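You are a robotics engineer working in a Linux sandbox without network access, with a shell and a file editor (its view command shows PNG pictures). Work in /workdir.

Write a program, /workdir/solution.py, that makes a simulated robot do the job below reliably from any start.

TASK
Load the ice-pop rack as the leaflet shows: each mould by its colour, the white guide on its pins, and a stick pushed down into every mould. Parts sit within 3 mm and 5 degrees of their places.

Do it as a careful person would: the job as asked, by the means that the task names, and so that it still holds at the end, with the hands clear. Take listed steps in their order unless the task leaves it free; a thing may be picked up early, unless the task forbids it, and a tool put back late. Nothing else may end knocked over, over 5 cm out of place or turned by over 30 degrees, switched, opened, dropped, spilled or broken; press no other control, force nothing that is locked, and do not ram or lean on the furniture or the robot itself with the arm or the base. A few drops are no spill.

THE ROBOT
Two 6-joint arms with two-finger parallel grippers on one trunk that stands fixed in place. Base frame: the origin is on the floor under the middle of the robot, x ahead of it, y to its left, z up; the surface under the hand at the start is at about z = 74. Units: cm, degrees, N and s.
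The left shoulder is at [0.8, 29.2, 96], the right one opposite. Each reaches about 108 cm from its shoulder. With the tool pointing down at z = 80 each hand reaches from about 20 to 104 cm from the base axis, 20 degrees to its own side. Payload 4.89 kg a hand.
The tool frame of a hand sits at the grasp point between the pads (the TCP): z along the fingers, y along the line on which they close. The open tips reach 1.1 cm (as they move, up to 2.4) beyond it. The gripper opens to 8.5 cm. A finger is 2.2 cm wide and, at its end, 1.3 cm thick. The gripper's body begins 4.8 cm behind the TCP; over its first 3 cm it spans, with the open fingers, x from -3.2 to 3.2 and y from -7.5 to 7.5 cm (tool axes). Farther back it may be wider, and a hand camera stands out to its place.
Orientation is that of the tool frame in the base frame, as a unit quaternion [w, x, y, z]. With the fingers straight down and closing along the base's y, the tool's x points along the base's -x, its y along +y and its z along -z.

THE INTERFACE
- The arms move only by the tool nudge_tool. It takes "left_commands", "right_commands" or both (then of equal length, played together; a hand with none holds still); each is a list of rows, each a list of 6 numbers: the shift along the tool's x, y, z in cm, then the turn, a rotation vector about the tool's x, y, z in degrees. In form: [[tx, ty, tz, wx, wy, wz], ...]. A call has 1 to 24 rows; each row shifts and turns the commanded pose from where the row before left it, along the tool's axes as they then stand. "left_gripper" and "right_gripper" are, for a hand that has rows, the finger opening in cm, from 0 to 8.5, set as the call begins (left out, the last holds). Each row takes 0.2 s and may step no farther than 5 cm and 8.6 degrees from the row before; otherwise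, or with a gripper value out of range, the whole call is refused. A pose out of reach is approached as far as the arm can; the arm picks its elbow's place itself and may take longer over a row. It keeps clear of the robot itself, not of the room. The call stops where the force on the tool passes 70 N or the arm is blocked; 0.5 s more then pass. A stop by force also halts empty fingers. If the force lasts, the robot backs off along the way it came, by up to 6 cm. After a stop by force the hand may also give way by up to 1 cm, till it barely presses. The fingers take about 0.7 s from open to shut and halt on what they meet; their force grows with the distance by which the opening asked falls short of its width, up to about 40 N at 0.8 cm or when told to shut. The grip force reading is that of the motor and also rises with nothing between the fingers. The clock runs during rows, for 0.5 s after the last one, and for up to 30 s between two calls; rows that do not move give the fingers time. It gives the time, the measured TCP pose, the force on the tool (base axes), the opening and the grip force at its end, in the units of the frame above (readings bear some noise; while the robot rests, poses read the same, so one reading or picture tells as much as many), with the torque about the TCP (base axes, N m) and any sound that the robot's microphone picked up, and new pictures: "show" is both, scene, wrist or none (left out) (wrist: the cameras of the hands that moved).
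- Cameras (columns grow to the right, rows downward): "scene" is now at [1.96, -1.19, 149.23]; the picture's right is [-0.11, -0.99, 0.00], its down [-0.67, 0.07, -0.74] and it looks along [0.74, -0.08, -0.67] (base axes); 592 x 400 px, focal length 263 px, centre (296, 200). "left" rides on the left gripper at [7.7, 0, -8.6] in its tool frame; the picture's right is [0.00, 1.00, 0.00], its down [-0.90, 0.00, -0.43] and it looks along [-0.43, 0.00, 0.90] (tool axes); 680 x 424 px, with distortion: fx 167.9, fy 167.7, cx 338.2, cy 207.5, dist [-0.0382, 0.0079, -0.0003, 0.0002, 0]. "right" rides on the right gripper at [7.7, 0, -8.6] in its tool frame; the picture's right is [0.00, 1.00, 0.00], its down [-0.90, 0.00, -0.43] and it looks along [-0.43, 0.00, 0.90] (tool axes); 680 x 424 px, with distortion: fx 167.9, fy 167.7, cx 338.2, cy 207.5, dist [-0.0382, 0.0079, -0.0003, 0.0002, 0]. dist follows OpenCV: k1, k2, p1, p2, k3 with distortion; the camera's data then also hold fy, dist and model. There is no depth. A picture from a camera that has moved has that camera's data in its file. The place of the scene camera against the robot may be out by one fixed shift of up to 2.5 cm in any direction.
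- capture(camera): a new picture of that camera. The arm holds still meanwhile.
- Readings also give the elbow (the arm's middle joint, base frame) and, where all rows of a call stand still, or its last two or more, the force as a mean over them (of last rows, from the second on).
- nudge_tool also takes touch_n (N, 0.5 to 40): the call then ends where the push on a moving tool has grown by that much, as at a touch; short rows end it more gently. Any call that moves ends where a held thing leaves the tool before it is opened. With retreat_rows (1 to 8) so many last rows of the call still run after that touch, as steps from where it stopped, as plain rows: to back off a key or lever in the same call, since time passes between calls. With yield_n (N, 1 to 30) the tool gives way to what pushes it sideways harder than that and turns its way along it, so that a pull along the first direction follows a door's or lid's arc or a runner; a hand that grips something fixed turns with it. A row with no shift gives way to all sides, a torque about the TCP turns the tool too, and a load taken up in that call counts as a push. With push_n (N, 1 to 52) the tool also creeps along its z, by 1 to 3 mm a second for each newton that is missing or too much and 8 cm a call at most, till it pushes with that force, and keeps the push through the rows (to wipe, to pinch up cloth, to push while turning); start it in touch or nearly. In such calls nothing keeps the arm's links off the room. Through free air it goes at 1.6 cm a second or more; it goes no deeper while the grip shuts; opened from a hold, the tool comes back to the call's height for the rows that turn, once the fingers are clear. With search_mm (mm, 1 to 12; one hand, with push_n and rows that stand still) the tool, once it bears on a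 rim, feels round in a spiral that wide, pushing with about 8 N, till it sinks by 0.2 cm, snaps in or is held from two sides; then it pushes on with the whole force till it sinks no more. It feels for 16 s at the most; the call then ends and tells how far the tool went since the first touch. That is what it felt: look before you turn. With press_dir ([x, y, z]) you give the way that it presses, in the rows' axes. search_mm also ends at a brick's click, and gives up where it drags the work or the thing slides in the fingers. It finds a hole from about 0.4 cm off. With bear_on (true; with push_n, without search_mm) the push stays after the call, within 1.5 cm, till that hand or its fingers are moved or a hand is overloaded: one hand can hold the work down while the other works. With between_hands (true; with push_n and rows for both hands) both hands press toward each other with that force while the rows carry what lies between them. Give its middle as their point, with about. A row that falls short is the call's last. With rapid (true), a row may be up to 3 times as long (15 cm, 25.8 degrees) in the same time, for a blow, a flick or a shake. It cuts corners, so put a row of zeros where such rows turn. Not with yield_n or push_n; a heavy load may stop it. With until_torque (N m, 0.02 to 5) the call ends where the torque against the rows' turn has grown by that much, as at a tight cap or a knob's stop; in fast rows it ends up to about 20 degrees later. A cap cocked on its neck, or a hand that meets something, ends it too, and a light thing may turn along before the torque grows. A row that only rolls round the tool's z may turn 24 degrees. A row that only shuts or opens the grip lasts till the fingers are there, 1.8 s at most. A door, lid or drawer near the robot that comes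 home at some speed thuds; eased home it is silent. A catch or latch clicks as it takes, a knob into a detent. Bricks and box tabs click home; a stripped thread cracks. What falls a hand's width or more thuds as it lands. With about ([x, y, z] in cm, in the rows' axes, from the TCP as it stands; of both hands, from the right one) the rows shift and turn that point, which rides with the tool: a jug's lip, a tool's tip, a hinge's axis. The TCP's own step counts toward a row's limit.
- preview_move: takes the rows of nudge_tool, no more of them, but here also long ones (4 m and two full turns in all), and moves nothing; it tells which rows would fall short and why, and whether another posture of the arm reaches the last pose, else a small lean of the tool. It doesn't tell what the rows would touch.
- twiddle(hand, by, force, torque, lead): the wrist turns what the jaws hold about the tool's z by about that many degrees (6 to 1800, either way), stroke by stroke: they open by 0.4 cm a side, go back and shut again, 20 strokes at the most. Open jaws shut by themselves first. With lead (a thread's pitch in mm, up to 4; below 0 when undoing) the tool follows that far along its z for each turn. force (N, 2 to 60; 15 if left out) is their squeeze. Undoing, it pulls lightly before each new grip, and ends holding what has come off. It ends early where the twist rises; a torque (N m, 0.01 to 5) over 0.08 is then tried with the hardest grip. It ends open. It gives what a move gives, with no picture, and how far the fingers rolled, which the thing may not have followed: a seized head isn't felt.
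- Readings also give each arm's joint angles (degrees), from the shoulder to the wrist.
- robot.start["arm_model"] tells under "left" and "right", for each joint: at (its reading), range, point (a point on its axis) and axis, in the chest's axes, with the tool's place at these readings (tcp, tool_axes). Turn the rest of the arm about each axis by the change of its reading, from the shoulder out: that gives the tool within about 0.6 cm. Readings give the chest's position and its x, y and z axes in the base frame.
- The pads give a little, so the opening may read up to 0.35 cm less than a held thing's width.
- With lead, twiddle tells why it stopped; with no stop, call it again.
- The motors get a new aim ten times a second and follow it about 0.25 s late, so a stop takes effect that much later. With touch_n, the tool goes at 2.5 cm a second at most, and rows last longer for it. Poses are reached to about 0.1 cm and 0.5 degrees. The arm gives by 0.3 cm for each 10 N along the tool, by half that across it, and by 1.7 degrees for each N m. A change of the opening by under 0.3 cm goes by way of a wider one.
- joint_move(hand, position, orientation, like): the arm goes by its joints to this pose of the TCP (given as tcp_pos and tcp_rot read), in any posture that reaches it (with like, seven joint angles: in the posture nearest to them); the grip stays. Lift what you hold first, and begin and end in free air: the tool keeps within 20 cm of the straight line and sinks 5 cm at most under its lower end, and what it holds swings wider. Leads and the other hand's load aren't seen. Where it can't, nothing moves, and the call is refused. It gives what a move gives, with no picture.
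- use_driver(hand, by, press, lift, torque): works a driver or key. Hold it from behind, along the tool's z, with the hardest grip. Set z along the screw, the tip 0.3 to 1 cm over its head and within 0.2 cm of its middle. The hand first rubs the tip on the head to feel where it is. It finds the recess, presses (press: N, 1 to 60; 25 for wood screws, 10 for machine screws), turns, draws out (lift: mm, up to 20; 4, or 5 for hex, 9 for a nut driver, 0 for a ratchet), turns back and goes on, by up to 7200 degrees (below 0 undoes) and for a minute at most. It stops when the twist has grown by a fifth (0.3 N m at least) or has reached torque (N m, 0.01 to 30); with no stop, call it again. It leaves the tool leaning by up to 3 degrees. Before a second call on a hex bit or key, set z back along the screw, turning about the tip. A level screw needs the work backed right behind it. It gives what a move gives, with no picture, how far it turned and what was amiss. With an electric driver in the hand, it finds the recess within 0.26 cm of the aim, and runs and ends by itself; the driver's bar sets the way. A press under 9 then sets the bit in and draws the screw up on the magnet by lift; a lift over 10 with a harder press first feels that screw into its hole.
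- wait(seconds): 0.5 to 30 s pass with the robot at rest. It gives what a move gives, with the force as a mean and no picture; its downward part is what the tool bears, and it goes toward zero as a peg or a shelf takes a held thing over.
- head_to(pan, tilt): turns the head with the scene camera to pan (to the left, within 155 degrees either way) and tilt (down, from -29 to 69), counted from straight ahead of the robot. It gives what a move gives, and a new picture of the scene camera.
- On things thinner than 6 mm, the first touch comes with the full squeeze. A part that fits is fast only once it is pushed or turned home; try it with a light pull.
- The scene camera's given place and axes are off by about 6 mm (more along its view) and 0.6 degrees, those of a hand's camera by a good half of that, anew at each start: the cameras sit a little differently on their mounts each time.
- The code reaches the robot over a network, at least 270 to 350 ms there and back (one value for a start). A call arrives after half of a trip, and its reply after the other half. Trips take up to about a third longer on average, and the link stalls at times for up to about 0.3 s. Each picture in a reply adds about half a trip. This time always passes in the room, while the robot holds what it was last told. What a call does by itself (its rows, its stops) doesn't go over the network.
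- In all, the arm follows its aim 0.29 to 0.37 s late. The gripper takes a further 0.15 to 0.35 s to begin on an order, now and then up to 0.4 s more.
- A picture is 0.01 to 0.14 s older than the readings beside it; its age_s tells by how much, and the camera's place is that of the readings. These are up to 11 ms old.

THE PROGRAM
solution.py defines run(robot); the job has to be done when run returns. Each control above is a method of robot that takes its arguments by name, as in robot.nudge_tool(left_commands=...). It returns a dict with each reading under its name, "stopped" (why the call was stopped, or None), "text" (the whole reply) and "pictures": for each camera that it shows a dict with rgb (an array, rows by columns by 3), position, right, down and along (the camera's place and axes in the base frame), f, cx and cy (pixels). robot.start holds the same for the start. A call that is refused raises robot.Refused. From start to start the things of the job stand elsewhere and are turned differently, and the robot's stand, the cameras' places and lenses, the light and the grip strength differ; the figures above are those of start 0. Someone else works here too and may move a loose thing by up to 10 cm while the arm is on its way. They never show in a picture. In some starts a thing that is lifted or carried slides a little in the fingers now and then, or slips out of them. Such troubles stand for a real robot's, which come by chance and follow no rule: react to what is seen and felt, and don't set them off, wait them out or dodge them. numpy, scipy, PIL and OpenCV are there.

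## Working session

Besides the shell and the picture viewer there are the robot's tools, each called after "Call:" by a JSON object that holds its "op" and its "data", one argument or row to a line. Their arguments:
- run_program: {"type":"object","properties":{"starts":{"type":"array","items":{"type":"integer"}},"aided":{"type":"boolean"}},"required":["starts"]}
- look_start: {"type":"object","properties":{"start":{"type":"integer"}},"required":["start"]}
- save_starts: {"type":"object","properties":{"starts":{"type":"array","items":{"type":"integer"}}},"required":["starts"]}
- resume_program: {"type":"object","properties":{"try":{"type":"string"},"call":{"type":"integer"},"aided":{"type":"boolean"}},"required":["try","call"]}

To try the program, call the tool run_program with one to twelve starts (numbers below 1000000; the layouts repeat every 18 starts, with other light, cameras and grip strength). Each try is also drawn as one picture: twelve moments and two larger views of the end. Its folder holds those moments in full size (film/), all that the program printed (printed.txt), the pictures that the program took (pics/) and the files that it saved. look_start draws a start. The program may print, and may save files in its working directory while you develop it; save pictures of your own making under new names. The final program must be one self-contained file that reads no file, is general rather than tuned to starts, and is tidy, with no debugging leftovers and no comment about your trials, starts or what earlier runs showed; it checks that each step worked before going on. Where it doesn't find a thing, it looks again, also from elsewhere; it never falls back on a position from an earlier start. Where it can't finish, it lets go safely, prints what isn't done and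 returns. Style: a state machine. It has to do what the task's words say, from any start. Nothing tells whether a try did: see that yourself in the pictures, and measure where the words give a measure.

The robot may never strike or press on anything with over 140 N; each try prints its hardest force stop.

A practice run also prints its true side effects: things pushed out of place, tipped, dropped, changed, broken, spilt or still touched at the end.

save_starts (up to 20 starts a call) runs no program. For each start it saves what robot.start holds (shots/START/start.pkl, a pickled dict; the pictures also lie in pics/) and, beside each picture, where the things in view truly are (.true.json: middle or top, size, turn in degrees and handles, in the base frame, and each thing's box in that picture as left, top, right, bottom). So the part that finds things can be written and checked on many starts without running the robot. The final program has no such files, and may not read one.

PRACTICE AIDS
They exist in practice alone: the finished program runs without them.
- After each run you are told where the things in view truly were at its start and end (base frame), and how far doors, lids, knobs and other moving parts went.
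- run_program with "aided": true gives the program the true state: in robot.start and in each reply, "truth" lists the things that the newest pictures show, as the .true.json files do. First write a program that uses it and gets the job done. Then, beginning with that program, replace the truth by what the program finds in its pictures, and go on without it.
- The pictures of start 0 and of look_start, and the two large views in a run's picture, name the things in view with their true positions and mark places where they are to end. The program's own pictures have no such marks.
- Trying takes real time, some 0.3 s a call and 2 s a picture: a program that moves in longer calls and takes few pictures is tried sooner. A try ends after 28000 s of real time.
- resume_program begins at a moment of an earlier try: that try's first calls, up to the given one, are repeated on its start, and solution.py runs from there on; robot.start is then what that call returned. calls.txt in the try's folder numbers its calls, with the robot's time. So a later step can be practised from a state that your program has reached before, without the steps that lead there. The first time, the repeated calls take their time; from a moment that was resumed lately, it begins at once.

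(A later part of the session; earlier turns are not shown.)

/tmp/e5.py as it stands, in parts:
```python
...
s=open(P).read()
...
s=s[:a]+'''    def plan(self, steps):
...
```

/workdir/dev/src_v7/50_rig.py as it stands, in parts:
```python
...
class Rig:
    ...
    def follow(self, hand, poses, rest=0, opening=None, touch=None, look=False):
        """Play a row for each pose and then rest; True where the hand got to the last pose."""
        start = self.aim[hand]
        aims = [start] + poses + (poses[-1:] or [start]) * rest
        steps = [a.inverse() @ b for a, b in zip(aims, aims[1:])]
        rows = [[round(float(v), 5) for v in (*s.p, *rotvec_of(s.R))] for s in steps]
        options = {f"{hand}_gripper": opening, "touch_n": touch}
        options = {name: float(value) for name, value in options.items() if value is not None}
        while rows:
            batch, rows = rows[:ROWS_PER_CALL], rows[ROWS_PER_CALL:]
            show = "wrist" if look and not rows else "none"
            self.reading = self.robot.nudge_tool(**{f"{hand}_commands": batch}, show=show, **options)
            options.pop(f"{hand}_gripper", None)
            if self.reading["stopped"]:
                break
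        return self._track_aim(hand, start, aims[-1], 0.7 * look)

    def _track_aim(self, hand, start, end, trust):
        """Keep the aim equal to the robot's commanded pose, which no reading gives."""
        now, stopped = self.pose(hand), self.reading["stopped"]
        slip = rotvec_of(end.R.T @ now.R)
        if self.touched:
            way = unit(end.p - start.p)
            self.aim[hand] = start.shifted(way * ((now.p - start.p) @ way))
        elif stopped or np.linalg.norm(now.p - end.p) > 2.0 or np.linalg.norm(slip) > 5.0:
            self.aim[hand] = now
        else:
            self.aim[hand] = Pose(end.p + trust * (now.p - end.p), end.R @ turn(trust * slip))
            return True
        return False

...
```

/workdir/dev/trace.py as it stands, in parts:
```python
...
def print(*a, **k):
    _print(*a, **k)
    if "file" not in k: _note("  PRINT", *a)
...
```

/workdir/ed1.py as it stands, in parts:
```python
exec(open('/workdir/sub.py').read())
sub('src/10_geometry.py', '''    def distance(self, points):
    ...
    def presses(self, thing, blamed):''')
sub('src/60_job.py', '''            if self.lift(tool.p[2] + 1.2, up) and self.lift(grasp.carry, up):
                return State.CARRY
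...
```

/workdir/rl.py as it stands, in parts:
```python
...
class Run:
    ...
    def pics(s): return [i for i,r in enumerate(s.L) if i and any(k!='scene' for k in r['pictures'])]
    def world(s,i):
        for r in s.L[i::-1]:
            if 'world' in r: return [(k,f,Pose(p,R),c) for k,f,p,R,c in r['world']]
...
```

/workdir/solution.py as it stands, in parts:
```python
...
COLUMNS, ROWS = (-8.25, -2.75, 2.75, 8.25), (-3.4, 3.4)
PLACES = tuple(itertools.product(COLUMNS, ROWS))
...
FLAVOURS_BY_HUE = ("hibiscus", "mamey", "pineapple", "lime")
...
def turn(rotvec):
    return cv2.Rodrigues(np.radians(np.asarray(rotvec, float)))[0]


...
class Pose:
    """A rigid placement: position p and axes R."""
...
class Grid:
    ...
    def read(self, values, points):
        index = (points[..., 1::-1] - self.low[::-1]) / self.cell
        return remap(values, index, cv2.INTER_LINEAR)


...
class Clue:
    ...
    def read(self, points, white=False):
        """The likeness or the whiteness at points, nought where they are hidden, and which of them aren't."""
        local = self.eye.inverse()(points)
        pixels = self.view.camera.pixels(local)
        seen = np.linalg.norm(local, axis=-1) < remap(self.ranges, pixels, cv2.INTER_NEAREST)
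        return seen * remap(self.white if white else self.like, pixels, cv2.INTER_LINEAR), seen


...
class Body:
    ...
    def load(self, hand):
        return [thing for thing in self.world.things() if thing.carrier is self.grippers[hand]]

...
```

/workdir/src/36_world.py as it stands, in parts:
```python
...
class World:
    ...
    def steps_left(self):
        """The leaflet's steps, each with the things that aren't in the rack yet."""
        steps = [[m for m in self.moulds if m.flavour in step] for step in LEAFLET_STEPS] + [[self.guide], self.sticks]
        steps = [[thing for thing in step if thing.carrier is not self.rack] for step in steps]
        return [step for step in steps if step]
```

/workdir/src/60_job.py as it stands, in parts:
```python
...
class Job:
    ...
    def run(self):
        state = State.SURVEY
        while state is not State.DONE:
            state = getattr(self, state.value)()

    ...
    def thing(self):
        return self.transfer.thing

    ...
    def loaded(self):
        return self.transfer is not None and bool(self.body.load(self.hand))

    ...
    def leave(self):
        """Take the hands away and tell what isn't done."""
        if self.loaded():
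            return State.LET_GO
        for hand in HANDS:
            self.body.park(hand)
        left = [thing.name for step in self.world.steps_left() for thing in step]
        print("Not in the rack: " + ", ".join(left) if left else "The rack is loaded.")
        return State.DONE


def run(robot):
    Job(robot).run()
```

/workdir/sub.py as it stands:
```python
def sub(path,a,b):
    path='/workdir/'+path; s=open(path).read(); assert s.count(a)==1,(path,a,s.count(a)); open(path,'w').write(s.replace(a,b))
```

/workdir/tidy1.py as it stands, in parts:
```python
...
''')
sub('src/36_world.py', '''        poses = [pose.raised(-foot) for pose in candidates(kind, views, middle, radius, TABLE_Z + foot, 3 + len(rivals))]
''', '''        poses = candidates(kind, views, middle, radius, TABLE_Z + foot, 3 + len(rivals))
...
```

View /tmp/b.png

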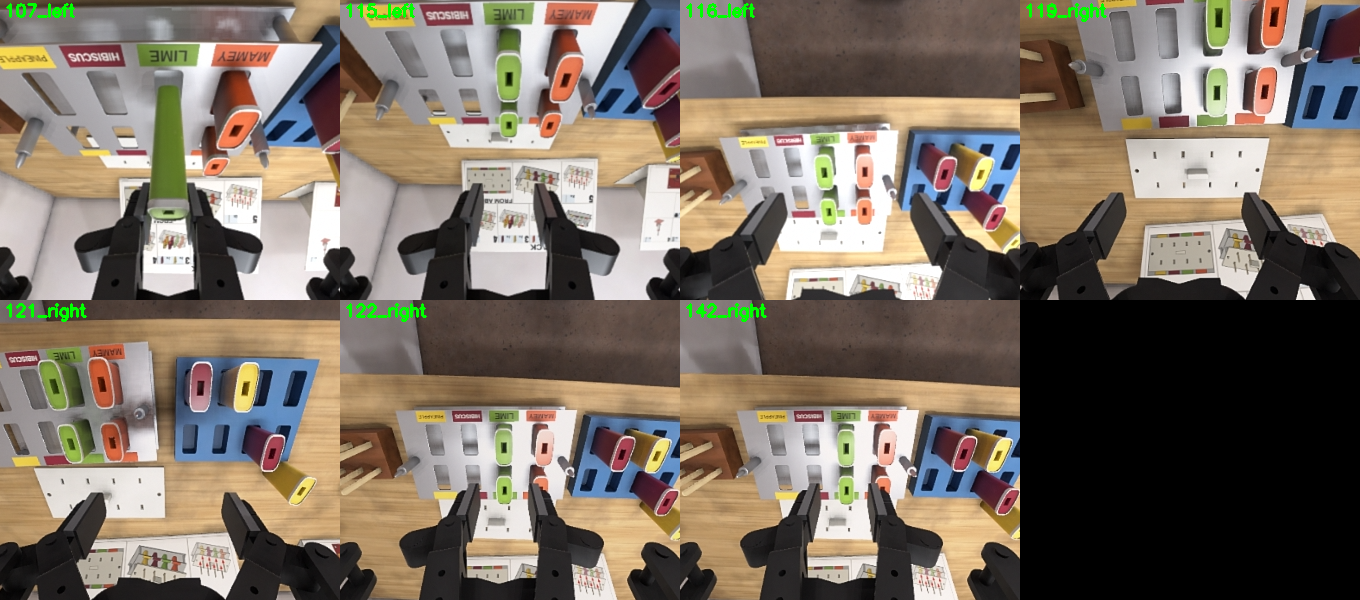

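View /tmp/a.png

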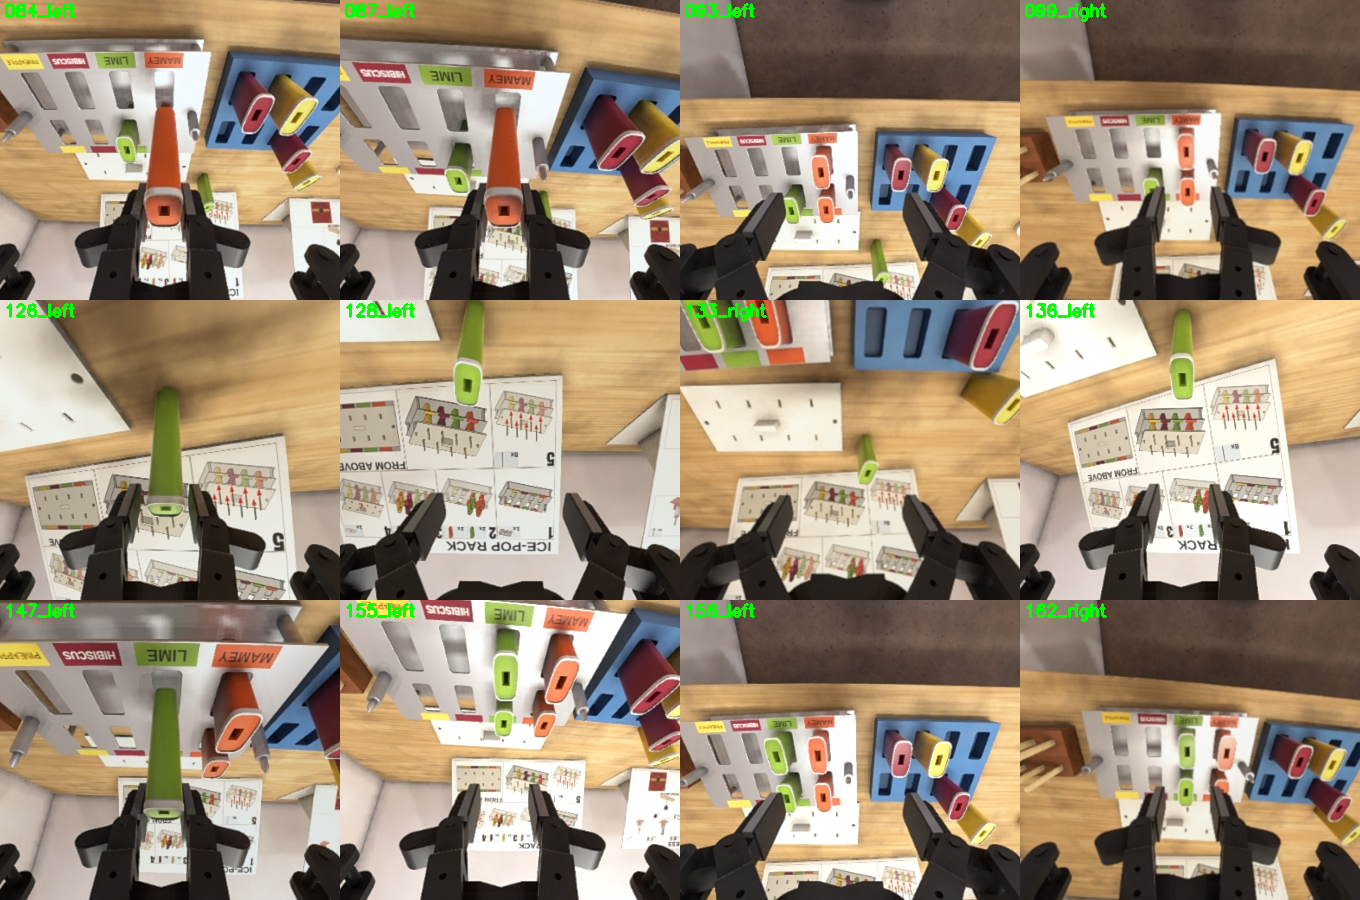

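```bash
cd /workdir; export OMP_NUM_THREADS=1; cp -r src dev/src_v8; python3 - <<'PY'
exec(open('/workdir/sub.py').read())
sub('src/50_rig.py','''            show = "wrist" if look and not rows else "none"
            self.reading = self.robot.nudge_tool(**{f"{hand}_commands": batch}, show=show, **options)
            options.pop''','''            self._nudge(**{f"{hand}_commands": batch}, show="wrist" if look and not rows else "none", **options)
            options.pop''')
sub('src/50_rig.py','''    def _track_aim(self''','''    def _nudge(self, **arguments):
        """One call of the robot; a refused one counts as stopped before its first row."""
        try:
            self.reading = self.robot.nudge_tool(**arguments)
        except self.robot.Refused as refusal:
            print(f"A move was refused: {refusal}")
            self.reading = {**self.reading, "stopped": "refused", "pictures": {}}

    def _track_aim(self''')
sub('src/36_world.py','''        return [step for step in steps if step]
''','''        return [step for step in steps if step]

    def parts_left(self):
        """How many parts of each name aren't in the rack, whether they have been found or not."""
        wanted = [f"{flavour} mould" for flavour in FLAVOURS_BY_HUE] * len(ROWS) + ["guide"] + ["stick"] * len(PLACES)
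        placed = [thing.name for thing in self.moulds + [self.guide] + self.sticks if thing.carrier is self.rack]
        return collections.Counter(wanted) - collections.Counter(placed)
''')
sub('src/60_job.py','''        left = [thing.name for step in self.world.steps_left() for thing in step]
        print("Not in the rack: " + ", ".join(left) if left else "The rack is loaded.")''','''        left = ", ".join(f"{count} x {name}" for name, count in self.world.parts_left().items())
        print(f"Not in the rack: {left}." if left else "The rack is loaded.")''')
PY
./build.sh; awk 'length>120' solution.py; ls shots | tr '\n' ' '
cat > fake.py <<'PY'
# offline stand-in robot: integrates rows, replays the nearest recorded survey picture; tests the give-up paths
import sys,glob,json,pickle,time,numpy as np
from PIL import Image
import solution as S
from solution import Pose,Rotation,turn
class Robot:
    class Refused(Exception): pass
    def __init__(s,run,refuse=()):
        s.start=pickle.load(open(f"shots/{run.split('start')[1]}/start.pkl",'rb')); s.r=dict(s.start); s.n=0; s.refuse=refuse
        s.pics={h:[(json.load(open(f[:-4]+'.json')),f) for f in sorted(glob.glob(f'runs/{run}/pics/0[012]*_{h}.png')) if 0<int(f.split('/')[-1][:3])<=21] for h in S.HANDS}
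    def nudge_tool(s,show='none',touch_n=None,**k):
        s.n+=1
        if s.n in s.refuse: raise s.Refused('test')
        h='left' if 'left_commands' in k else 'right'; w,x,y,z=s.r[h+'_tcp_rot']; P=Pose(s.r[h+'_tcp_pos'],Rotation.from_quat([x,y,z,w]).as_matrix())
        for row in k[h+'_commands']:
            assert np.linalg.norm(row[:3])<=5 and np.linalg.norm(row[3:])<=8.6
            P=P@Pose(row[:3],turn(row[3:]))
        x,y,z,w=Rotation.from_matrix(P.R).as_quat(); s.r={**s.r,h+'_tcp_pos':list(P.p),h+'_tcp_rot':[w,x,y,z],'stopped':None,'pictures':{}}
        if h+'_gripper' in k: s.r[h+'_opening']=k[h+'_gripper']
        if show=='wrist':
            j,f=min(s.pics[h],key=lambda jf:np.linalg.norm(P(S.CAMERA_AT)-jf[0]['position'])); s.r['pictures']={h:{**j,'rgb':np.array(Image.open(f).convert('RGB'))}}
        return s.r
mode=sys.argv[1]; t=time.time()
if mode=='missing':
    real=S.candidates; S.candidates=lambda kind,*a: [] if kind in sys.argv[2:] else real(kind,*a)
    R=Robot('024_start109',refuse=(3,))
else:
    S.MOST_SETBACKS=4; R=Robot('024_start109',refuse=range(23,200,5))
S.run(R); print('returned after',R.n,'calls, %.0f s'%(time.time()-t))
PY
nproc; (timeout 560 python3 fake.py missing mould > /tmp/f1.txt 2>&1 &  timeout 560 python3 fake.py missing rack holder guide > /tmp/f3.txt 2>&1 & timeout 560 python3 fake.py refuse > /tmp/f2.txt 2>&1; wait); tail -n 12 /tmp/f1.txt /tmp/f3.txt /tmp/f2.txt
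```

```text
2240 solution.py
0 1 10 104 109 11 12 13 14 15 16 17 2 3 4 5 6 7 8 9 1
==> /tmp/f1.txt <==
A move was refused: test
Not all parts were found.
Not all parts were found.
Not all parts were found.
Not all parts were found.
Not in the rack: 2 x hibiscus mould, 2 x mamey mould, 2 x pineapple mould, 2 x lime mould, 1 x guide, 8 x stick.
returned after 84 calls, 86 s

==> /tmp/f3.txt <==
A move was refused: test
Not all parts were found.
Not all parts were found.
Not all parts were found.
Not all parts were found.
Not in the rack: 2 x hibiscus mould, 2 x mamey mould, 2 x pineapple mould, 2 x lime mould, 1 x guide, 8 x stick.
returned after 69 calls, 82 s

==> /tmp/f2.txt <==
A move was refused: test
A move was refused: test
The mamey mould wasn't gripped.
A move was refused: test
A move was refused: test
The mamey mould wasn't gripped.
A move was refused: test
A move was refused: test
A move was refused: test
The lime mould wasn't gripped.
Not in the rack: 2 x hibiscus mould, 2 x mamey mould, 2 x pineapple mould, 2 x lime mould, 1 x guide, 8 x stick.
returned after 64 calls, 71 s
```

```bash
cd /workdir; cp solution.py dev/solution_030.py; diff dev/solution_028.py solution.py
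```

```text
1189a1190,1195
>     def parts_left(self):
>         """How many parts of each name aren't in the rack, whether they have been found or not."""
>         wanted = [f"{flavour} mould" for flavour in FLAVOURS_BY_HUE] * len(ROWS) + ["guide"] + ["stick"] * len(PLACES)
>         placed = [thing.name for thing in self.moulds + [self.guide] + self.sticks if thing.carrier is self.rack]
>         return collections.Counter(wanted) - collections.Counter(placed)
> 
1733,1734c1739
<             show = "wrist" if look and not rows else "none"
<             self.reading = self.robot.nudge_tool(**{f"{hand}_commands": batch}, show=show, **options)
---
>             self._nudge(**{f"{hand}_commands": batch}, show="wrist" if look and not rows else "none", **options)
1739a1745,1752
>     def _nudge(self, **arguments):
>         """One call of the robot; a refused one counts as stopped before its first row."""
>         try:
>             self.reading = self.robot.nudge_tool(**arguments)
>         except self.robot.Refused as refusal:
>             print(f"A move was refused: {refusal}")
>             self.reading = {**self.reading, "stopped": "refused", "pictures": {}}
> 
2221,2222c2234,2235
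<         left = [thing.name for step in self.world.steps_left() for thing in step]
<         print("Not in the rack: " + ", ".join(left) if left else "The rack is loaded.")
---
>         left = ", ".join(f"{count} x {name}" for name, count in self.world.parts_left().items())
>         print(f"Not in the rack: {left}." if left else "The rack is loaded.")
```

Call:
{"op": "run_program", "data": {
  "starts": [148,149,150,151,152,153,154,155,156,157,158,159]
}}

```text
start 148: the program ran to its end; ended at 1103 s after 356 calls; force stops 0; side effects: none; picture: runs/030_start148/film.png
truly, at the start (base frame, cm): ice-pop rack middle [75.5, -13.2, 79.9], turned -89.0 degrees; mamey mould middle [83.9, 12.1, 79.2], turned -93.0 degrees; mamey mould middle [76.2, 17.7, 79.2], turned -93.0 degrees; lime mould middle [96.1, 9.2, 78.7], turned 28.0 degrees; lime mould middle [74.0, 33.2, 78.7], turned -161.0 degrees; hibiscus mould middle [84.2, 17.3, 79.2], turned -93.0 degrees; hibiscus mould middle [75.7, 7.3, 79.2], turned -93.0 degrees; pineapple mould middle [96.8, 18.2, 78.7], turned -43.0 degrees; pineapple mould middle [75.9, 12.5, 79.2], turned -93.0 degrees; slotted stick guide middle [95.1, -11.8, 75.7], turned 98.0 degrees; ice-pop stick middle [77.2, -37.3, 80.4], turned -60.0 degrees; ice-pop stick middle [81.7, -35.0, 80.4], turned -60.0 degrees; ice-pop stick middle [79.0, -40.4, 80.4], turned -60.0 degrees; ice-pop stick middle [83.5, -38.1, 80.4], turned -60.0 degrees; ice-pop stick middle [80.8, -43.6, 80.4], turned -60.0 degrees; ice-pop stick middle [85.3, -41.3, 80.4], turned -60.0 degrees
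truly, at the end (base frame, cm): ice-pop rack middle [75.5, -13.2, 79.9], turned -89.0 degrees; mamey mould middle [72.0, -5.0, 79.4], turned -89.0 degrees; lime mould middle [72.1, -10.5, 79.4], turned 91.0 degrees; hibiscus mould middle [72.3, -16.1, 79.4], turned -89.0 degrees; pineapple mould middle [72.3, -21.5, 79.4], turned -89.0 degrees; slotted stick guide middle [75.5, -13.2, 85.9], turned 91.0 degrees; ice-pop stick middle [78.9, -10.3, 83.7], turned 92.0 degrees; ice-pop stick middle [78.9, -15.9, 83.7], turned 91.0 degrees; ice-pop stick middle [78.7, -4.9, 83.7], turned 92.0 degrees; ice-pop stick middle [79.1, -21.4, 83.7], turned 92.0 degrees; ice-pop stick middle [72.1, -10.4, 83.7], turned -89.0 degrees; ice-pop stick middle [72.4, -21.5, 83.7], turned -89.0 degrees; ice-pop stick middle [71.9, -5.0, 83.7], turned -89.0 degrees; ice-pop stick middle [72.2, -15.9, 83.7], turned 91.0 degrees
The stick stopped 6.6 cm above its place.
The rack is loaded.

start 149: the program ran to its end; ended at 1021 s after 334 calls; force stops 0; side effects: none; picture: runs/030_start149/film.png
truly, at the start (base frame, cm): ice-pop rack middle [70.8, -12.0, 79.9], turned -94.0 degrees; mamey mould middle [80.0, 11.6, 79.2], turned -96.0 degrees; mamey mould middle [72.6, 17.6, 79.2], turned -96.0 degrees; lime mould middle [79.5, 6.5, 79.2], turned -96.0 degrees; lime mould middle [73.3, 27.8, 78.7], turned 170.0 degrees; hibiscus mould middle [80.5, 16.8, 79.2], turned -96.0 degrees; hibiscus mould middle [71.5, 7.3, 79.2], turned -96.0 degrees; pineapple mould middle [88.8, 22.5, 78.7], turned -96.0 degrees; pineapple mould middle [64.5, 11.2, 78.7], turned -38.0 degrees; slotted stick guide middle [89.1, -12.1, 75.7], turned -89.0 degrees; ice-pop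 stick middle [77.9, -29.4, 80.4], turned -91.0 degrees; ice-pop stick middle [82.9, -29.7, 80.4], turned -91.0 degrees; ice-pop stick middle [77.8, -32.9, 80.4], turned -91.0 degrees; ice-pop stick middle [82.8, -33.3, 80.4], turned -91.0 degrees; ice-pop stick middle [77.8, -36.5, 80.4], turned -91.0 degrees; ice-pop stick middle [82.7, -36.9, 80.4], turned -91.0 degrees
truly, at the end (base frame, cm): ice-pop rack middle [70.8, -12.0, 79.9], turned -94.0 degrees; mamey mould middle [67.9, -3.5, 79.4], turned -94.0 degrees; lime mould middle [67.6, -9.0, 79.4], turned -94.0 degrees; hibiscus mould middle [67.3, -14.6, 79.4], turned -94.0 degrees; pineapple mould middle [67.0, -20.0, 79.4], turned -93.0 degrees; slotted stick guide middle [70.8, -12.0, 85.9], turned -94.0 degrees; ice-pop stick middle [74.8, -3.9, 83.7], turned -94.0 degrees; ice-pop stick middle [74.3, -9.5, 83.7], turned -93.0 degrees; ice-pop stick middle [74.0, -14.9, 83.7], turned -94.0 degrees; ice-pop stick middle [73.7, -20.4, 83.7], turned -94.0 degrees; ice-pop stick middle [66.9, -20.0, 83.7], turned -93.0 degrees; ice-pop stick middle [67.3, -14.5, 83.7], turned -93.0 degrees; ice-pop stick middle [67.9, -3.6, 83.7], turned 86.0 degrees; ice-pop stick middle [67.6, -9.1, 83.7], turned -94.0 degrees; guide cap middle [69.2, 46.0, 75.4], turned -90.0 degrees
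The rack is loaded.

start 150: the program ran to its end; ended at 1052 s after 338 calls; force stops 0; side effects: none; picture: runs/030_start150/film.png
truly, at the start (base frame, cm): ice-pop rack middle [71.1, -17.5, 79.9], turned -83.0 degrees; mamey mould middle [79.2, 7.9, 79.2], turned -90.0 degrees; mamey mould middle [63.6, 16.2, 78.7], turned -169.0 degrees; lime mould middle [79.2, 2.7, 79.2], turned -90.0 degrees; lime mould middle [77.3, 25.7, 78.7], turned 103.0 degrees; hibiscus mould middle [79.2, 13.1, 79.2], turned -90.0 degrees; hibiscus mould middle [71.2, 2.7, 79.2], turned -90.0 degrees; pineapple mould middle [79.2, 18.3, 79.2], turned -90.0 degrees; pineapple mould middle [62.4, 5.9, 78.7], turned -57.0 degrees; slotted stick guide middle [93.1, -14.3, 75.7], turned -88.0 degrees; ice-pop stick middle [77.0, -38.5, 80.4], turned -80.0 degrees; ice-pop stick middle [82.0, -37.8, 80.4], turned -80.0 degrees; ice-pop stick middle [77.7, -42.0, 80.4], turned -80.0 degrees; ice-pop stick middle [82.6, -41.4, 80.4], turned -80.0 degrees; ice-pop stick middle [78.3, -45.6, 80.4], turned -80.0 degrees; ice-pop stick middle [83.3, -44.9, 80.4], turned -80.0 degrees
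truly, at the end (base frame, cm): ice-pop rack middle [71.1, -17.5, 79.9], turned -83.0 degrees; mamey mould middle [66.8, -9.7, 79.4], turned 96.0 degrees; lime mould middle [67.4, -15.1, 79.4], turned 97.0 degrees; hibiscus mould middle [68.0, -20.6, 79.4], turned -83.0 degrees; pineapple mould middle [68.6, -26.1, 79.4], turned -82.0 degrees; slotted stick guide middle [71.1, -17.5, 85.9], turned -83.0 degrees; ice-pop stick middle [73.5, -8.9, 83.7], turned -83.0 degrees; ice-pop stick middle [74.2, -14.3, 83.7], turned -83.0 degrees; ice-pop stick middle [74.8, -19.8, 83.7], turned -83.0 degrees; ice-pop stick middle [75.4, -25.2, 83.7], turned -83.0 degrees; ice-pop stick middle [68.1, -20.5, 83.7], turned 96.0 degrees; ice-pop stick middle [68.7, -26.1, 83.7], turned -84.0 degrees; ice-pop stick middle [66.8, -9.7, 83.7], turned -84.0 degrees; ice-pop stick middle [67.4, -15.1, 83.7], turned -84.0 degrees; cross handle middle [66.7, 55.0, 74.9], turned -90.0 degrees; guide cap middle [69.2, 41.0, 75.4], turned -90.0 degrees
The rack is loaded.

start 151: the program ran to its end; ended at 1045 s after 336 calls; force stops 0; side effects: none; picture: runs/030_start151/film.png
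truly, at the start (base frame, cm): ice-pop rack middle [64.7, -12.5, 79.9], turned -90.0 degrees; mamey mould middle [81.4, 10.2, 78.7], turned 170.0 degrees; mamey mould middle [63.6, 16.0, 79.2], turned -92.0 degrees; lime mould middle [71.3, 5.4, 79.2], turned -92.0 degrees; lime mould middle [64.1, 34.1, 78.7], turned -57.0 degrees; hibiscus mould middle [71.6, 15.8, 79.2], turned -92.0 degrees; hibiscus mould middle [63.3, 5.6, 79.2], turned -92.0 degrees; pineapple mould middle [88.8, 26.5, 78.7], turned 120.0 degrees; pineapple mould middle [63.4, 10.8, 79.2], turned -92.0 degrees; slotted stick guide middle [85.8, -10.4, 75.7], turned -93.0 degrees; ice-pop stick middle [71.8, -29.9, 80.4], turned -96.0 degrees; ice-pop stick middle [76.7, -30.6, 80.4], turned -96.0 degrees; ice-pop stick middle [71.4, -33.4, 80.4], turned -96.0 degrees; ice-pop stick middle [76.3, -34.2, 80.4], turned -96.0 degrees; ice-pop stick middle [71.0, -37.0, 80.4], turned -96.0 degrees; ice-pop stick middle [75.9, -37.8, 80.4], turned -96.0 degrees
truly, at the end (base frame, cm): ice-pop rack middle [64.7, -12.5, 79.9], turned -90.0 degrees; mamey mould middle [61.4, -4.2, 79.4], turned 90.0 degrees; lime mould middle [61.3, -9.7, 79.4], turned -91.0 degrees; hibiscus mould middle [61.3, -15.3, 79.4], turned -91.0 degrees; pineapple mould middle [61.2, -20.8, 79.4], turned 89.0 degrees; slotted stick guide middle [64.7, -12.5, 85.9], turned -90.0 degrees; ice-pop stick middle [68.1, -4.3, 83.7], turned -90.0 degrees; ice-pop stick middle [68.1, -9.8, 83.7], turned -90.0 degrees; ice-pop stick middle [68.0, -15.3, 83.7], turned -90.0 degrees; ice-pop stick middle [68.1, -20.7, 83.7], turned -90.0 degrees; ice-pop stick middle [61.2, -20.8, 83.7], turned -90.0 degrees; ice-pop stick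 middle [61.2, -15.2, 83.7], turned -90.0 degrees; ice-pop stick middle [61.4, -4.2, 83.7], turned 90.0 degrees; ice-pop stick middle [61.4, -9.7, 83.7], turned -90.0 degrees; guide cap middle [64.2, 46.0, 75.4], turned -90.0 degrees; cross handle middle [61.7, 60.0, 74.9], turned -90.0 degrees
The rack is loaded.

start 152: the program ran to its end; ended at 1046 s after 347 calls; force stops 0; side effects: none; picture: runs/030_start152/film.png
truly, at the start (base frame, cm): ice-pop rack middle [71.7, -20.8, 79.9], turned -90.0 degrees; mamey mould middle [79.2, 2.9, 79.2], turned -90.0 degrees; mamey mould middle [71.2, 8.1, 79.2], turned -90.0 degrees; lime mould middle [90.7, -4.5, 78.7], turned -138.0 degrees; lime mould middle [63.3, 15.1, 78.7], turned -7.0 degrees; hibiscus mould middle [79.2, 8.1, 79.2], turned -90.0 degrees; hibiscus mould middle [71.2, -2.3, 79.2], turned -90.0 degrees; pineapple mould middle [79.6, 24.4, 78.7], turned -126.0 degrees; pineapple mould middle [71.2, 2.9, 79.2], turned -90.0 degrees; slotted stick guide middle [90.0, -22.0, 75.7], turned -90.0 degrees; ice-pop stick middle [73.5, -39.8, 80.4], turned -80.0 degrees; ice-pop stick middle [78.5, -39.2, 80.4], turned -80.0 degrees; ice-pop stick middle [74.1, -43.4, 80.4], turned -80.0 degrees; ice-pop stick middle [79.1, -42.7, 80.4], turned -80.0 degrees; ice-pop stick middle [74.8, -46.9, 80.4], turned -80.0 degrees; ice-pop stick middle [79.7, -46.2, 80.4], turned -80.0 degrees
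truly, at the end (base frame, cm): ice-pop rack middle [71.7, -20.8, 79.9], turned -90.0 degrees; mamey mould middle [68.3, -12.5, 79.4], turned -90.0 degrees; lime mould middle [68.2, -18.0, 79.4], turned -90.0 degrees; hibiscus mould middle [68.2, -23.6, 79.4], turned -90.0 degrees; pineapple mould middle [68.3, -29.1, 79.4], turned 90.0 degrees; slotted stick guide middle [71.7, -20.7, 85.9], turned -90.0 degrees; ice-pop stick middle [68.2, -23.5, 83.7], turned -90.0 degrees; ice-pop stick middle [68.3, -29.0, 83.7], turned -90.0 degrees; ice-pop stick middle [75.0, -12.5, 83.7], turned -90.0 degrees; ice-pop stick middle [75.0, -18.0, 83.7], turned -90.0 degrees; ice-pop stick middle [75.1, -23.5, 83.7], turned -90.0 degrees; ice-pop stick middle [75.0, -29.0, 83.7], turned -90.0 degrees; ice-pop stick middle [68.3, -12.4, 83.7], turned 91.0 degrees; ice-pop stick middle [68.3, -17.9, 83.7], turned -90.0 degrees; cross handle middle [66.7, 50.0, 74.9], turned -90.0 degrees; guide cap middle [69.2, 36.0, 75.4], turned -90.0 degrees
The rack is loaded.

start 153: the program ran to its end; ended at 1076 s after 351 calls; force stops 0; side effects: none; picture: runs/030_start153/film.png
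truly, at the start (base frame, cm): ice-pop rack middle [65.6, -18.6, 79.9], turned -92.0 degrees; mamey mould middle [91.2, 9.1, 78.7], turned -143.0 degrees; mamey mould middle [66.2, 13.1, 79.2], turned -90.0 degrees; lime mould middle [84.2, 6.9, 78.7], turned -38.0 degrees; lime mould middle [57.9, 20.4, 78.7], turned -14.0 degrees; hibiscus mould middle [74.2, 13.1, 79.2], turned -90.0 degrees; hibiscus mould middle [66.2, 2.7, 79.2], turned -90.0 degrees; pineapple mould middle [63.5, 31.1, 78.7], turned 100.0 degrees; pineapple mould middle [66.2, 7.9, 79.2], turned -90.0 degrees; slotted stick guide middle [83.4, -15.0, 75.7], turned -92.0 degrees; ice-pop stick middle [73.7, -37.6, 80.4], turned -87.0 degrees; ice-pop stick middle [78.7, -37.6, 80.4], turned -87.0 degrees; ice-pop stick middle [73.9, -41.2, 80.4], turned -87.0 degrees; ice-pop stick middle [78.9, -41.2, 80.4], turned -87.0 degrees; ice-pop stick middle [74.1, -44.8, 80.4], turned -87.0 degrees; ice-pop stick middle [79.1, -44.8, 80.4], turned -87.0 degrees
truly, at the end (base frame, cm): ice-pop rack middle [65.6, -18.6, 79.9], turned -92.0 degrees; mamey mould middle [62.5, -10.2, 79.4], turned -92.0 degrees; lime mould middle [62.3, -15.7, 79.4], turned -93.0 degrees; hibiscus mould middle [62.1, -21.3, 79.4], turned -92.0 degrees; pineapple mould middle [62.0, -26.8, 79.4], turned 88.0 degrees; slotted stick guide middle [65.6, -18.6, 85.9], turned -92.0 degrees; ice-pop stick middle [69.2, -10.4, 83.7], turned -92.0 degrees; ice-pop stick middle [69.1, -16.0, 83.7], turned -92.0 degrees; ice-pop stick middle [68.8, -21.4, 83.7], turned -91.0 degrees; ice-pop stick middle [68.6, -27.0, 83.7], turned -92.0 degrees; ice-pop stick middle [62.0, -21.2, 83.7], turned 88.0 degrees; ice-pop stick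 middle [61.9, -26.7, 83.7], turned 88.0 degrees; ice-pop stick middle [62.5, -10.2, 83.7], turned 88.0 degrees; ice-pop stick middle [62.3, -15.6, 83.7], turned -92.0 degrees; guide cap middle [64.2, 41.0, 75.4], turned -90.0 degrees; cross handle middle [61.7, 55.0, 74.9], turned -90.0 degrees
The rack is loaded.

start 154: the program ran to its end; ended at 1584 s after 413 calls; force stops 0; side effects: none; picture: runs/030_start154/film.png
truly, at the start (base frame, cm): ice-pop rack middle [81.4, -27.6, 79.9], turned -91.0 degrees; mamey mould middle [89.2, -2.1, 79.2], turned -90.0 degrees; mamey mould middle [73.4, -1.5, 78.7], turned -148.0 degrees; lime mould middle [99.5, -11.0, 78.7], turned -93.0 degrees; lime mould middle [81.2, 8.3, 79.2], turned -90.0 degrees; hibiscus mould middle [89.2, 3.1, 79.2], turned -90.0 degrees; hibiscus mould middle [81.2, -7.3, 79.2], turned -90.0 degrees; pineapple mould middle [88.1, 17.1, 78.7], turned 4.0 degrees; pineapple mould middle [81.2, -2.1, 79.2], turned -90.0 degrees; slotted stick guide middle [104.0, -28.6, 75.7], turned -93.0 degrees; ice-pop stick middle [87.4, -50.4, 80.4], turned -111.0 degrees; ice-pop stick middle [86.1, -53.8, 80.4], turned -111.0 degrees; ice-pop stick middle [90.7, -55.8, 80.4], turned -111.0 degrees; ice-pop stick middle [84.8, -57.1, 80.4], turned -111.0 degrees; ice-pop stick middle [89.4, -58.9, 80.4], turned -111.0 degrees
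truly, at the end (base frame, cm): ice-pop rack middle [81.5, -27.6, 79.9], turned -91.0 degrees; mamey mould middle [78.2, -19.4, 79.4], turned -91.0 degrees; mamey mould middle [85.0, -19.4, 79.4], turned 90.0 degrees; lime mould middle [78.1, -24.9, 79.4], turned -90.0 degrees; hibiscus mould middle [77.9, -30.4, 79.4], turned -90.0 degrees; pineapple mould middle [78.1, -35.9, 79.4], turned -90.0 degrees; slotted stick guide middle [81.4, -27.6, 85.9], turned -91.0 degrees
The stick left the fingers.
No way was found to move the stick.
The stick wasn't found again.
No way was found to move the stick.
The stick wasn't found again.
No way was found to move the stick.
Not in the rack: 1 x stick.

start 155: the program ran to its end; ended at 992 s after 332 calls; force stops 0; side effects: none; picture: runs/030_start155/film.png
truly, at the start (base frame, cm): ice-pop rack middle [77.4, -28.8, 79.9], turned -90.0 degrees; mamey mould middle [85.6, -3.3, 79.2], turned -92.0 degrees; mamey mould middle [69.1, -1.1, 78.7], turned 113.0 degrees; lime mould middle [85.4, -8.5, 79.2], turned -92.0 degrees; lime mould middle [69.9, 14.3, 78.7], turned 140.0 degrees; hibiscus mould middle [85.8, 1.9, 79.2], turned -92.0 degrees; hibiscus mould middle [68.7, -8.3, 78.7], turned 139.0 degrees; pineapple mould middle [79.3, 14.7, 78.7], turned -109.0 degrees; pineapple mould middle [77.6, -3.0, 79.2], turned -92.0 degrees; slotted stick guide middle [94.4, -26.2, 75.7], turned -90.0 degrees; ice-pop stick middle [91.6, -44.3, 80.4], turned -99.0 degrees; ice-pop stick middle [96.5, -45.3, 80.4], turned -99.0 degrees; ice-pop stick middle [91.0, -47.8, 80.4], turned -99.0 degrees; ice-pop stick middle [95.9, -48.9, 80.4], turned -99.0 degrees; ice-pop stick middle [90.4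, -51.4, 80.4], turned -99.0 degrees; ice-pop stick middle [95.3, -52.4, 80.4], turned -99.0 degrees
truly, at the end (base frame, cm): ice-pop rack middle [77.4, -28.8, 79.9], turned -90.0 degrees; mamey mould middle [74.1, -20.5, 79.4], turned -90.0 degrees; mamey mould middle [80.8, -20.7, 79.4], turned 90.0 degrees; lime mould middle [74.1, -26.2, 79.4], turned -90.0 degrees; lime mould middle [80.9, -26.1, 79.4], turned 90.0 degrees; hibiscus mould middle [74.1, -31.5, 79.4], turned -90.0 degrees; hibiscus mould middle [80.9, -31.6, 79.4], turned 90.0 degrees; pineapple mould middle [74.0, -37.2, 79.4], turned -90.0 degrees; pineapple mould middle [80.9, -37.1, 79.4], turned -90.0 degrees; slotted stick guide middle [77.4, -28.8, 85.9], turned -90.0 degrees; ice-pop stick middle [74.0, -37.0, 83.7], turned -90.0 degrees
The lime mould stopped 2.0 cm above its place.
The rack is loaded.

start 156: the program ran to its end; ended at 1061 s after 352 calls; force stops 0; side effects: none; picture: runs/030_start156/film.png
truly, at the start (base frame, cm): ice-pop rack middle [67.5, -26.2, 79.9], turned -89.0 degrees; mamey mould middle [74.2, -2.1, 79.2], turned -90.0 degrees; mamey mould middle [57.1, 1.7, 78.7], turned 19.0 degrees; lime mould middle [74.2, -7.3, 79.2], turned -90.0 degrees; lime mould middle [57.6, 9.6, 78.7], turned 123.0 degrees; hibiscus mould middle [74.2, 3.1, 79.2], turned -90.0 degrees; hibiscus mould middle [57.6, -7.4, 78.7], turned -70.0 degrees; pineapple mould middle [80.0, 16.2, 78.7], turned 17.0 degrees; pineapple mould middle [66.2, -2.1, 79.2], turned -90.0 degrees; slotted stick guide middle [85.0, -27.0, 75.7], turned -90.0 degrees; ice-pop stick middle [61.3, -48.0, 80.4], turned -100.0 degrees; ice-pop stick middle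 [66.2, -49.2, 80.4], turned -100.0 degrees; ice-pop stick middle [60.7, -51.6, 80.4], turned -100.0 degrees; ice-pop stick middle [65.6, -52.7, 80.4], turned -100.0 degrees; ice-pop stick middle [60.0, -55.1, 80.4], turned -100.0 degrees; ice-pop stick middle [64.9, -56.3, 80.4], turned -100.0 degrees
truly, at the end (base frame, cm): ice-pop rack middle [67.5, -26.2, 79.9], turned -89.0 degrees; mamey mould middle [63.9, -18.1, 79.4], turned -89.0 degrees; lime mould middle [64.1, -23.6, 79.4], turned 91.0 degrees; hibiscus mould middle [64.1, -29.0, 79.4], turned -89.0 degrees; pineapple mould middle [64.2, -34.5, 79.4], turned 92.0 degrees; slotted stick guide middle [67.4, -26.2, 85.9], turned -89.0 degrees; ice-pop stick middle [64.0, -23.5, 83.7], turned -88.0 degrees; ice-pop stick middle [64.1, -29.0, 83.7], turned -89.0 degrees; ice-pop stick middle [64.2, -34.6, 83.7], turned -88.0 degrees; ice-pop stick middle [70.6, -17.9, 83.7], turned -89.0 degrees; ice-pop stick middle [70.9, -29.0, 83.7], turned -88.0 degrees; ice-pop stick middle [71.1, -34.4, 83.7], turned -89.0 degrees; ice-pop stick middle [70.8, -23.4, 83.7], turned -88.0 degrees; ice-pop stick middle [63.8, -18.1, 83.7], turned -88.0 degrees; cross handle middle [61.7, 45.0, 74.9], turned -90.0 degrees; star nozzle middle [65.2, 59.0, 76.8], turned -90.0 degrees
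The rack is loaded.

start 157: the program ran to its end; ended at 1130 s after 260 calls; force stops 0; side effects: pop hibiscus on the floor; picture: runs/030_start157/film.png
truly, at the start (base frame, cm): ice-pop rack middle [66.3, -21.1, 79.9], turned -96.0 degrees; mamey mould middle [76.1, 2.6, 79.2], turned -91.0 degrees; mamey mould middle [68.2, 8.0, 79.2], turned -91.0 degrees; lime mould middle [76.0, -2.6, 79.2], turned -91.0 degrees; lime mould middle [63.5, 24.8, 78.7], turned -117.0 degrees; hibiscus mould middle [76.2, 7.8, 79.2], turned -91.0 degrees; hibiscus mould middle [57.8, -2.6, 78.7], turned -80.0 degrees; pineapple mould middle [84.1, 19.7, 78.7], turned 94.0 degrees; pineapple mould middle [68.1, 2.8, 79.2], turned -91.0 degrees; slotted stick guide middle [86.8, -26.5, 75.7], turned -95.0 degrees; ice-pop stick middle [62.9, -45.4, 80.4], turned -73.0 degrees; ice-pop stick middle [67.8, -44.2, 80.4], turned -73.0 degrees; ice-pop stick middle [64.0, -48.9, 80.4], turned -73.0 degrees; ice-pop stick middle [68.8, -47.6, 80.4], turned -73.0 degrees; ice-pop stick middle [65.0, -52.3, 80.4], turned -73.0 degrees; ice-pop stick middle [69.9, -51.1, 80.4], turned -73.0 degrees
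truly, at the end (base frame, cm): ice-pop rack middle [66.3, -21.1, 79.9], turned -96.0 degrees; mamey mould middle [63.7, -12.5, 79.4], turned -95.0 degrees; mamey mould middle [70.5, -13.2, 79.4], turned -96.0 degrees; lime mould middle [70.0, -18.6, 79.4], turned -95.0 degrees; lime mould middle [63.1, -18.0, 79.4], turned -96.0 degrees; hibiscus mould middle [69.3, -24.2, 79.4], turned -96.0 degrees; pineapple mould middle [62.0, -28.9, 79.4], turned 85.0 degrees; pineapple mould middle [68.9, -29.7, 79.4], turned -95.0 degrees; slotted stick guide middle [86.8, -26.5, 75.7], turned -95.0 degrees; ice-pop stick middle [62.9, -45.4, 80.4], turned -73.0 degrees; ice-pop stick middle [67.8, -44.2, 80.4], turned -73.0 degrees; ice-pop stick middle [64.0, -48.9, 80.4], turned -73.0 degrees; ice-pop stick middle [68.8, -47.6, 80.4], turned -73.0 degrees; ice-pop stick middle [65.0, -52.3, 80.4], turned -73.0 degrees; ice-pop stick middle [69.9, -51.1, 80.4], turned -73.0 degrees; ice-pop stick middle [66.1, -55.8, 80.4], turned -73.0 degrees
The hibiscus mould left the fingers.
The hibiscus mould wasn't found again.
No way was found to move the hibiscus mould.
The hibiscus mould wasn't found again.
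No way was found to move the hibiscus mould.
The hibiscus mould wasn't found again.
No way was found to move the hibiscus mould.
Not in the rack: 1 x hibiscus mould, 1 x guide, 8 x stick.

start 158: the program ran to its end; ended at 1942 s after 626 calls; force stops 0; side effects: none; picture: runs/030_start158/film.png
truly, at the start (base frame, cm): ice-pop rack middle [86.4, -17.5, 79.9], turned -94.0 degrees; mamey mould middle [95.4, 6.6, 79.2], turned -94.0 degrees; mamey mould middle [87.8, 12.4, 79.2], turned -94.0 degrees; lime mould middle [95.0, 1.5, 79.2], turned -94.0 degrees; lime mould middle [78.2, 17.8, 78.7], turned -102.0 degrees; hibiscus mould middle [95.7, 11.8, 79.2], turned -94.0 degrees; hibiscus mould middle [87.0, 2.1, 79.2], turned -94.0 degrees; pineapple mould middle [86.4, 27.1, 78.7], turned -116.0 degrees; pineapple mould middle [78.0, 11.7, 78.7], turned -134.0 degrees; slotted stick guide middle [105.0, -18.1, 75.7], turned -87.0 degrees; ice-pop stick middle [82.8, -41.9, 80.4], turned -53.0 degrees; ice-pop stick middle [86.9, -39.1, 80.4], turned -53.0 degrees; ice-pop stick middle [84.9, -44.8, 80.4], turned -53.0 degrees; ice-pop stick middle [89.1, -42.0, 80.4], turned -53.0 degrees; ice-pop stick middle [87.1, -47.6, 80.4], turned -53.0 degrees; ice-pop stick middle [91.2, -44.8, 80.4], turned -53.0 degrees
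truly, at the end (base frame, cm): ice-pop rack middle [86.3, -17.5, 79.9], turned -94.0 degrees; mamey mould middle [83.6, -9.0, 79.4], turned -94.0 degrees; mamey mould middle [90.4, -9.4, 79.4], turned 86.0 degrees; lime mould middle [83.2, -14.4, 79.4], turned -94.0 degrees; lime mould middle [89.9, -15.0, 79.4], turned -94.0 degrees; hibiscus mould middle [82.8, -20.0, 79.4], turned -94.0 degrees; hibiscus mould middle [89.4, -20.5, 79.4], turned -94.0 degrees; pineapple mould middle [82.4, -25.5, 79.4], turned -95.0 degrees; pineapple mould middle [89.1, -26.0, 79.4], turned -94.0 degrees; slotted stick guide middle [86.3, -17.4, 85.9], turned -94.0 degrees; ice-pop stick middle [89.9, -15.0, 83.7], turned 86.0 degrees; ice-pop stick middle [89.5, -20.4, 83.7], turned 86.0 degrees; ice-pop stick middle [90.3, -9.4, 83.7], turned 87.0 degrees; ice-pop stick middle [89.2, -25.9, 83.7], turned 86.0 degrees; ice-pop stick middle [83.2, -14.4, 83.7], turned 85.0 degrees; ice-pop stick middle [82.3, -25.4, 83.7], turned 86.0 degrees
The mamey mould stopped 0.8 cm above its place.
The mamey mould stopped 0.7 cm above its place.
The mamey mould stopped 5.7 cm above its place.
The mamey mould stopped 5.9 cm above its place.
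The mamey mould stopped 5.4 cm above its place.
The mamey mould stopped 5.4 cm above its place.
The mamey mould didn't go into its place.
The mamey mould stopped 5.3 cm above its place.
The mamey mould stopped 5.3 cm above its place.
The mamey mould stopped 5.4 cm above its place.
The mamey mould stopped 5.4 cm above its place.
The mamey mould stopped 5.4 cm above its place.
The mamey mould stopped 5.4 cm above its place.
The mamey mould didn't go into its place.
The mamey mould stopped 5.4 cm above its place.
The mamey mould stopped 5.3 cm above its place.
The mamey mould stopped 5.4 cm above its place.
The mamey mould stopped 5.4 cm above its place.
The mamey mould stopped 5.3 cm above its place.
The mamey mould stopped 5.3 cm above its place.
The mamey mould didn't go into its place.
The rack isn't where it was.
The guide wasn't gripped.
The stick left the fingers.
The rack is loaded.

start 159: the program ran to its end; ended at 1043 s after 334 calls; force stops 0; side effects: none; picture: runs/030_start159/film.png
truly, at the start (base frame, cm): ice-pop rack middle [73.0, -13.6, 79.9], turned -93.0 degrees; mamey mould middle [83.7, 10.4, 79.2], turned -97.0 degrees; mamey mould middle [62.8, 19.2, 78.7], turned 167.0 degrees; lime mould middle [83.0, 5.2, 79.2], turned -97.0 degrees; lime mould middle [68.1, 33.1, 78.7], turned -43.0 degrees; hibiscus mould middle [84.3, 15.6, 79.2], turned -97.0 degrees; hibiscus mould middle [75.1, 6.2, 79.2], turned -97.0 degrees; pineapple mould middle [76.5, 34.7, 78.7], turned -124.0 degrees; pineapple mould middle [66.7, 8.8, 78.7], turned -29.0 degrees; slotted stick guide middle [91.4, -15.4, 75.7], turned 84.0 degrees; ice-pop stick middle [63.9, -35.5, 80.4], turned -82.0 degrees; ice-pop stick middle [68.9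, -35.0, 80.4], turned -82.0 degrees; ice-pop stick middle [64.4, -39.1, 80.4], turned -82.0 degrees; ice-pop stick middle [69.4, -38.6, 80.4], turned -82.0 degrees; ice-pop stick middle [64.9, -42.7, 80.4], turned -82.0 degrees; ice-pop stick middle [69.9, -42.2, 80.4], turned -82.0 degrees
truly, at the end (base frame, cm): ice-pop rack middle [73.0, -13.6, 79.9], turned -93.0 degrees; mamey mould middle [70.2, -5.2, 79.4], turned 87.0 degrees; lime mould middle [69.9, -10.8, 79.4], turned -94.0 degrees; hibiscus mould middle [69.5, -16.3, 79.4], turned -93.0 degrees; pineapple mould middle [69.1, -21.8, 79.4], turned 87.0 degrees; slotted stick guide middle [73.1, -13.6, 85.9], turned 87.0 degrees; ice-pop stick middle [76.3, -16.5, 83.7], turned -93.0 degrees; ice-pop stick middle [76.1, -22.0, 83.7], turned -93.0 degrees; ice-pop stick middle [76.9, -5.6, 83.7], turned 87.0 degrees; ice-pop stick middle [76.6, -11.0, 83.7], turned -93.0 degrees; ice-pop stick middle [69.6, -16.1, 83.7], turned 87.0 degrees; ice-pop stick middle [69.2, -21.7, 83.7], turned 87.0 degrees; ice-pop stick middle [70.1, -5.1, 83.7], turned 87.0 degrees; ice-pop stick middle [69.9, -10.7, 83.7], turned -93.0 degrees; guide cap middle [69.2, 46.0, 75.4], turned -90.0 degrees
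The rack is loaded.
```

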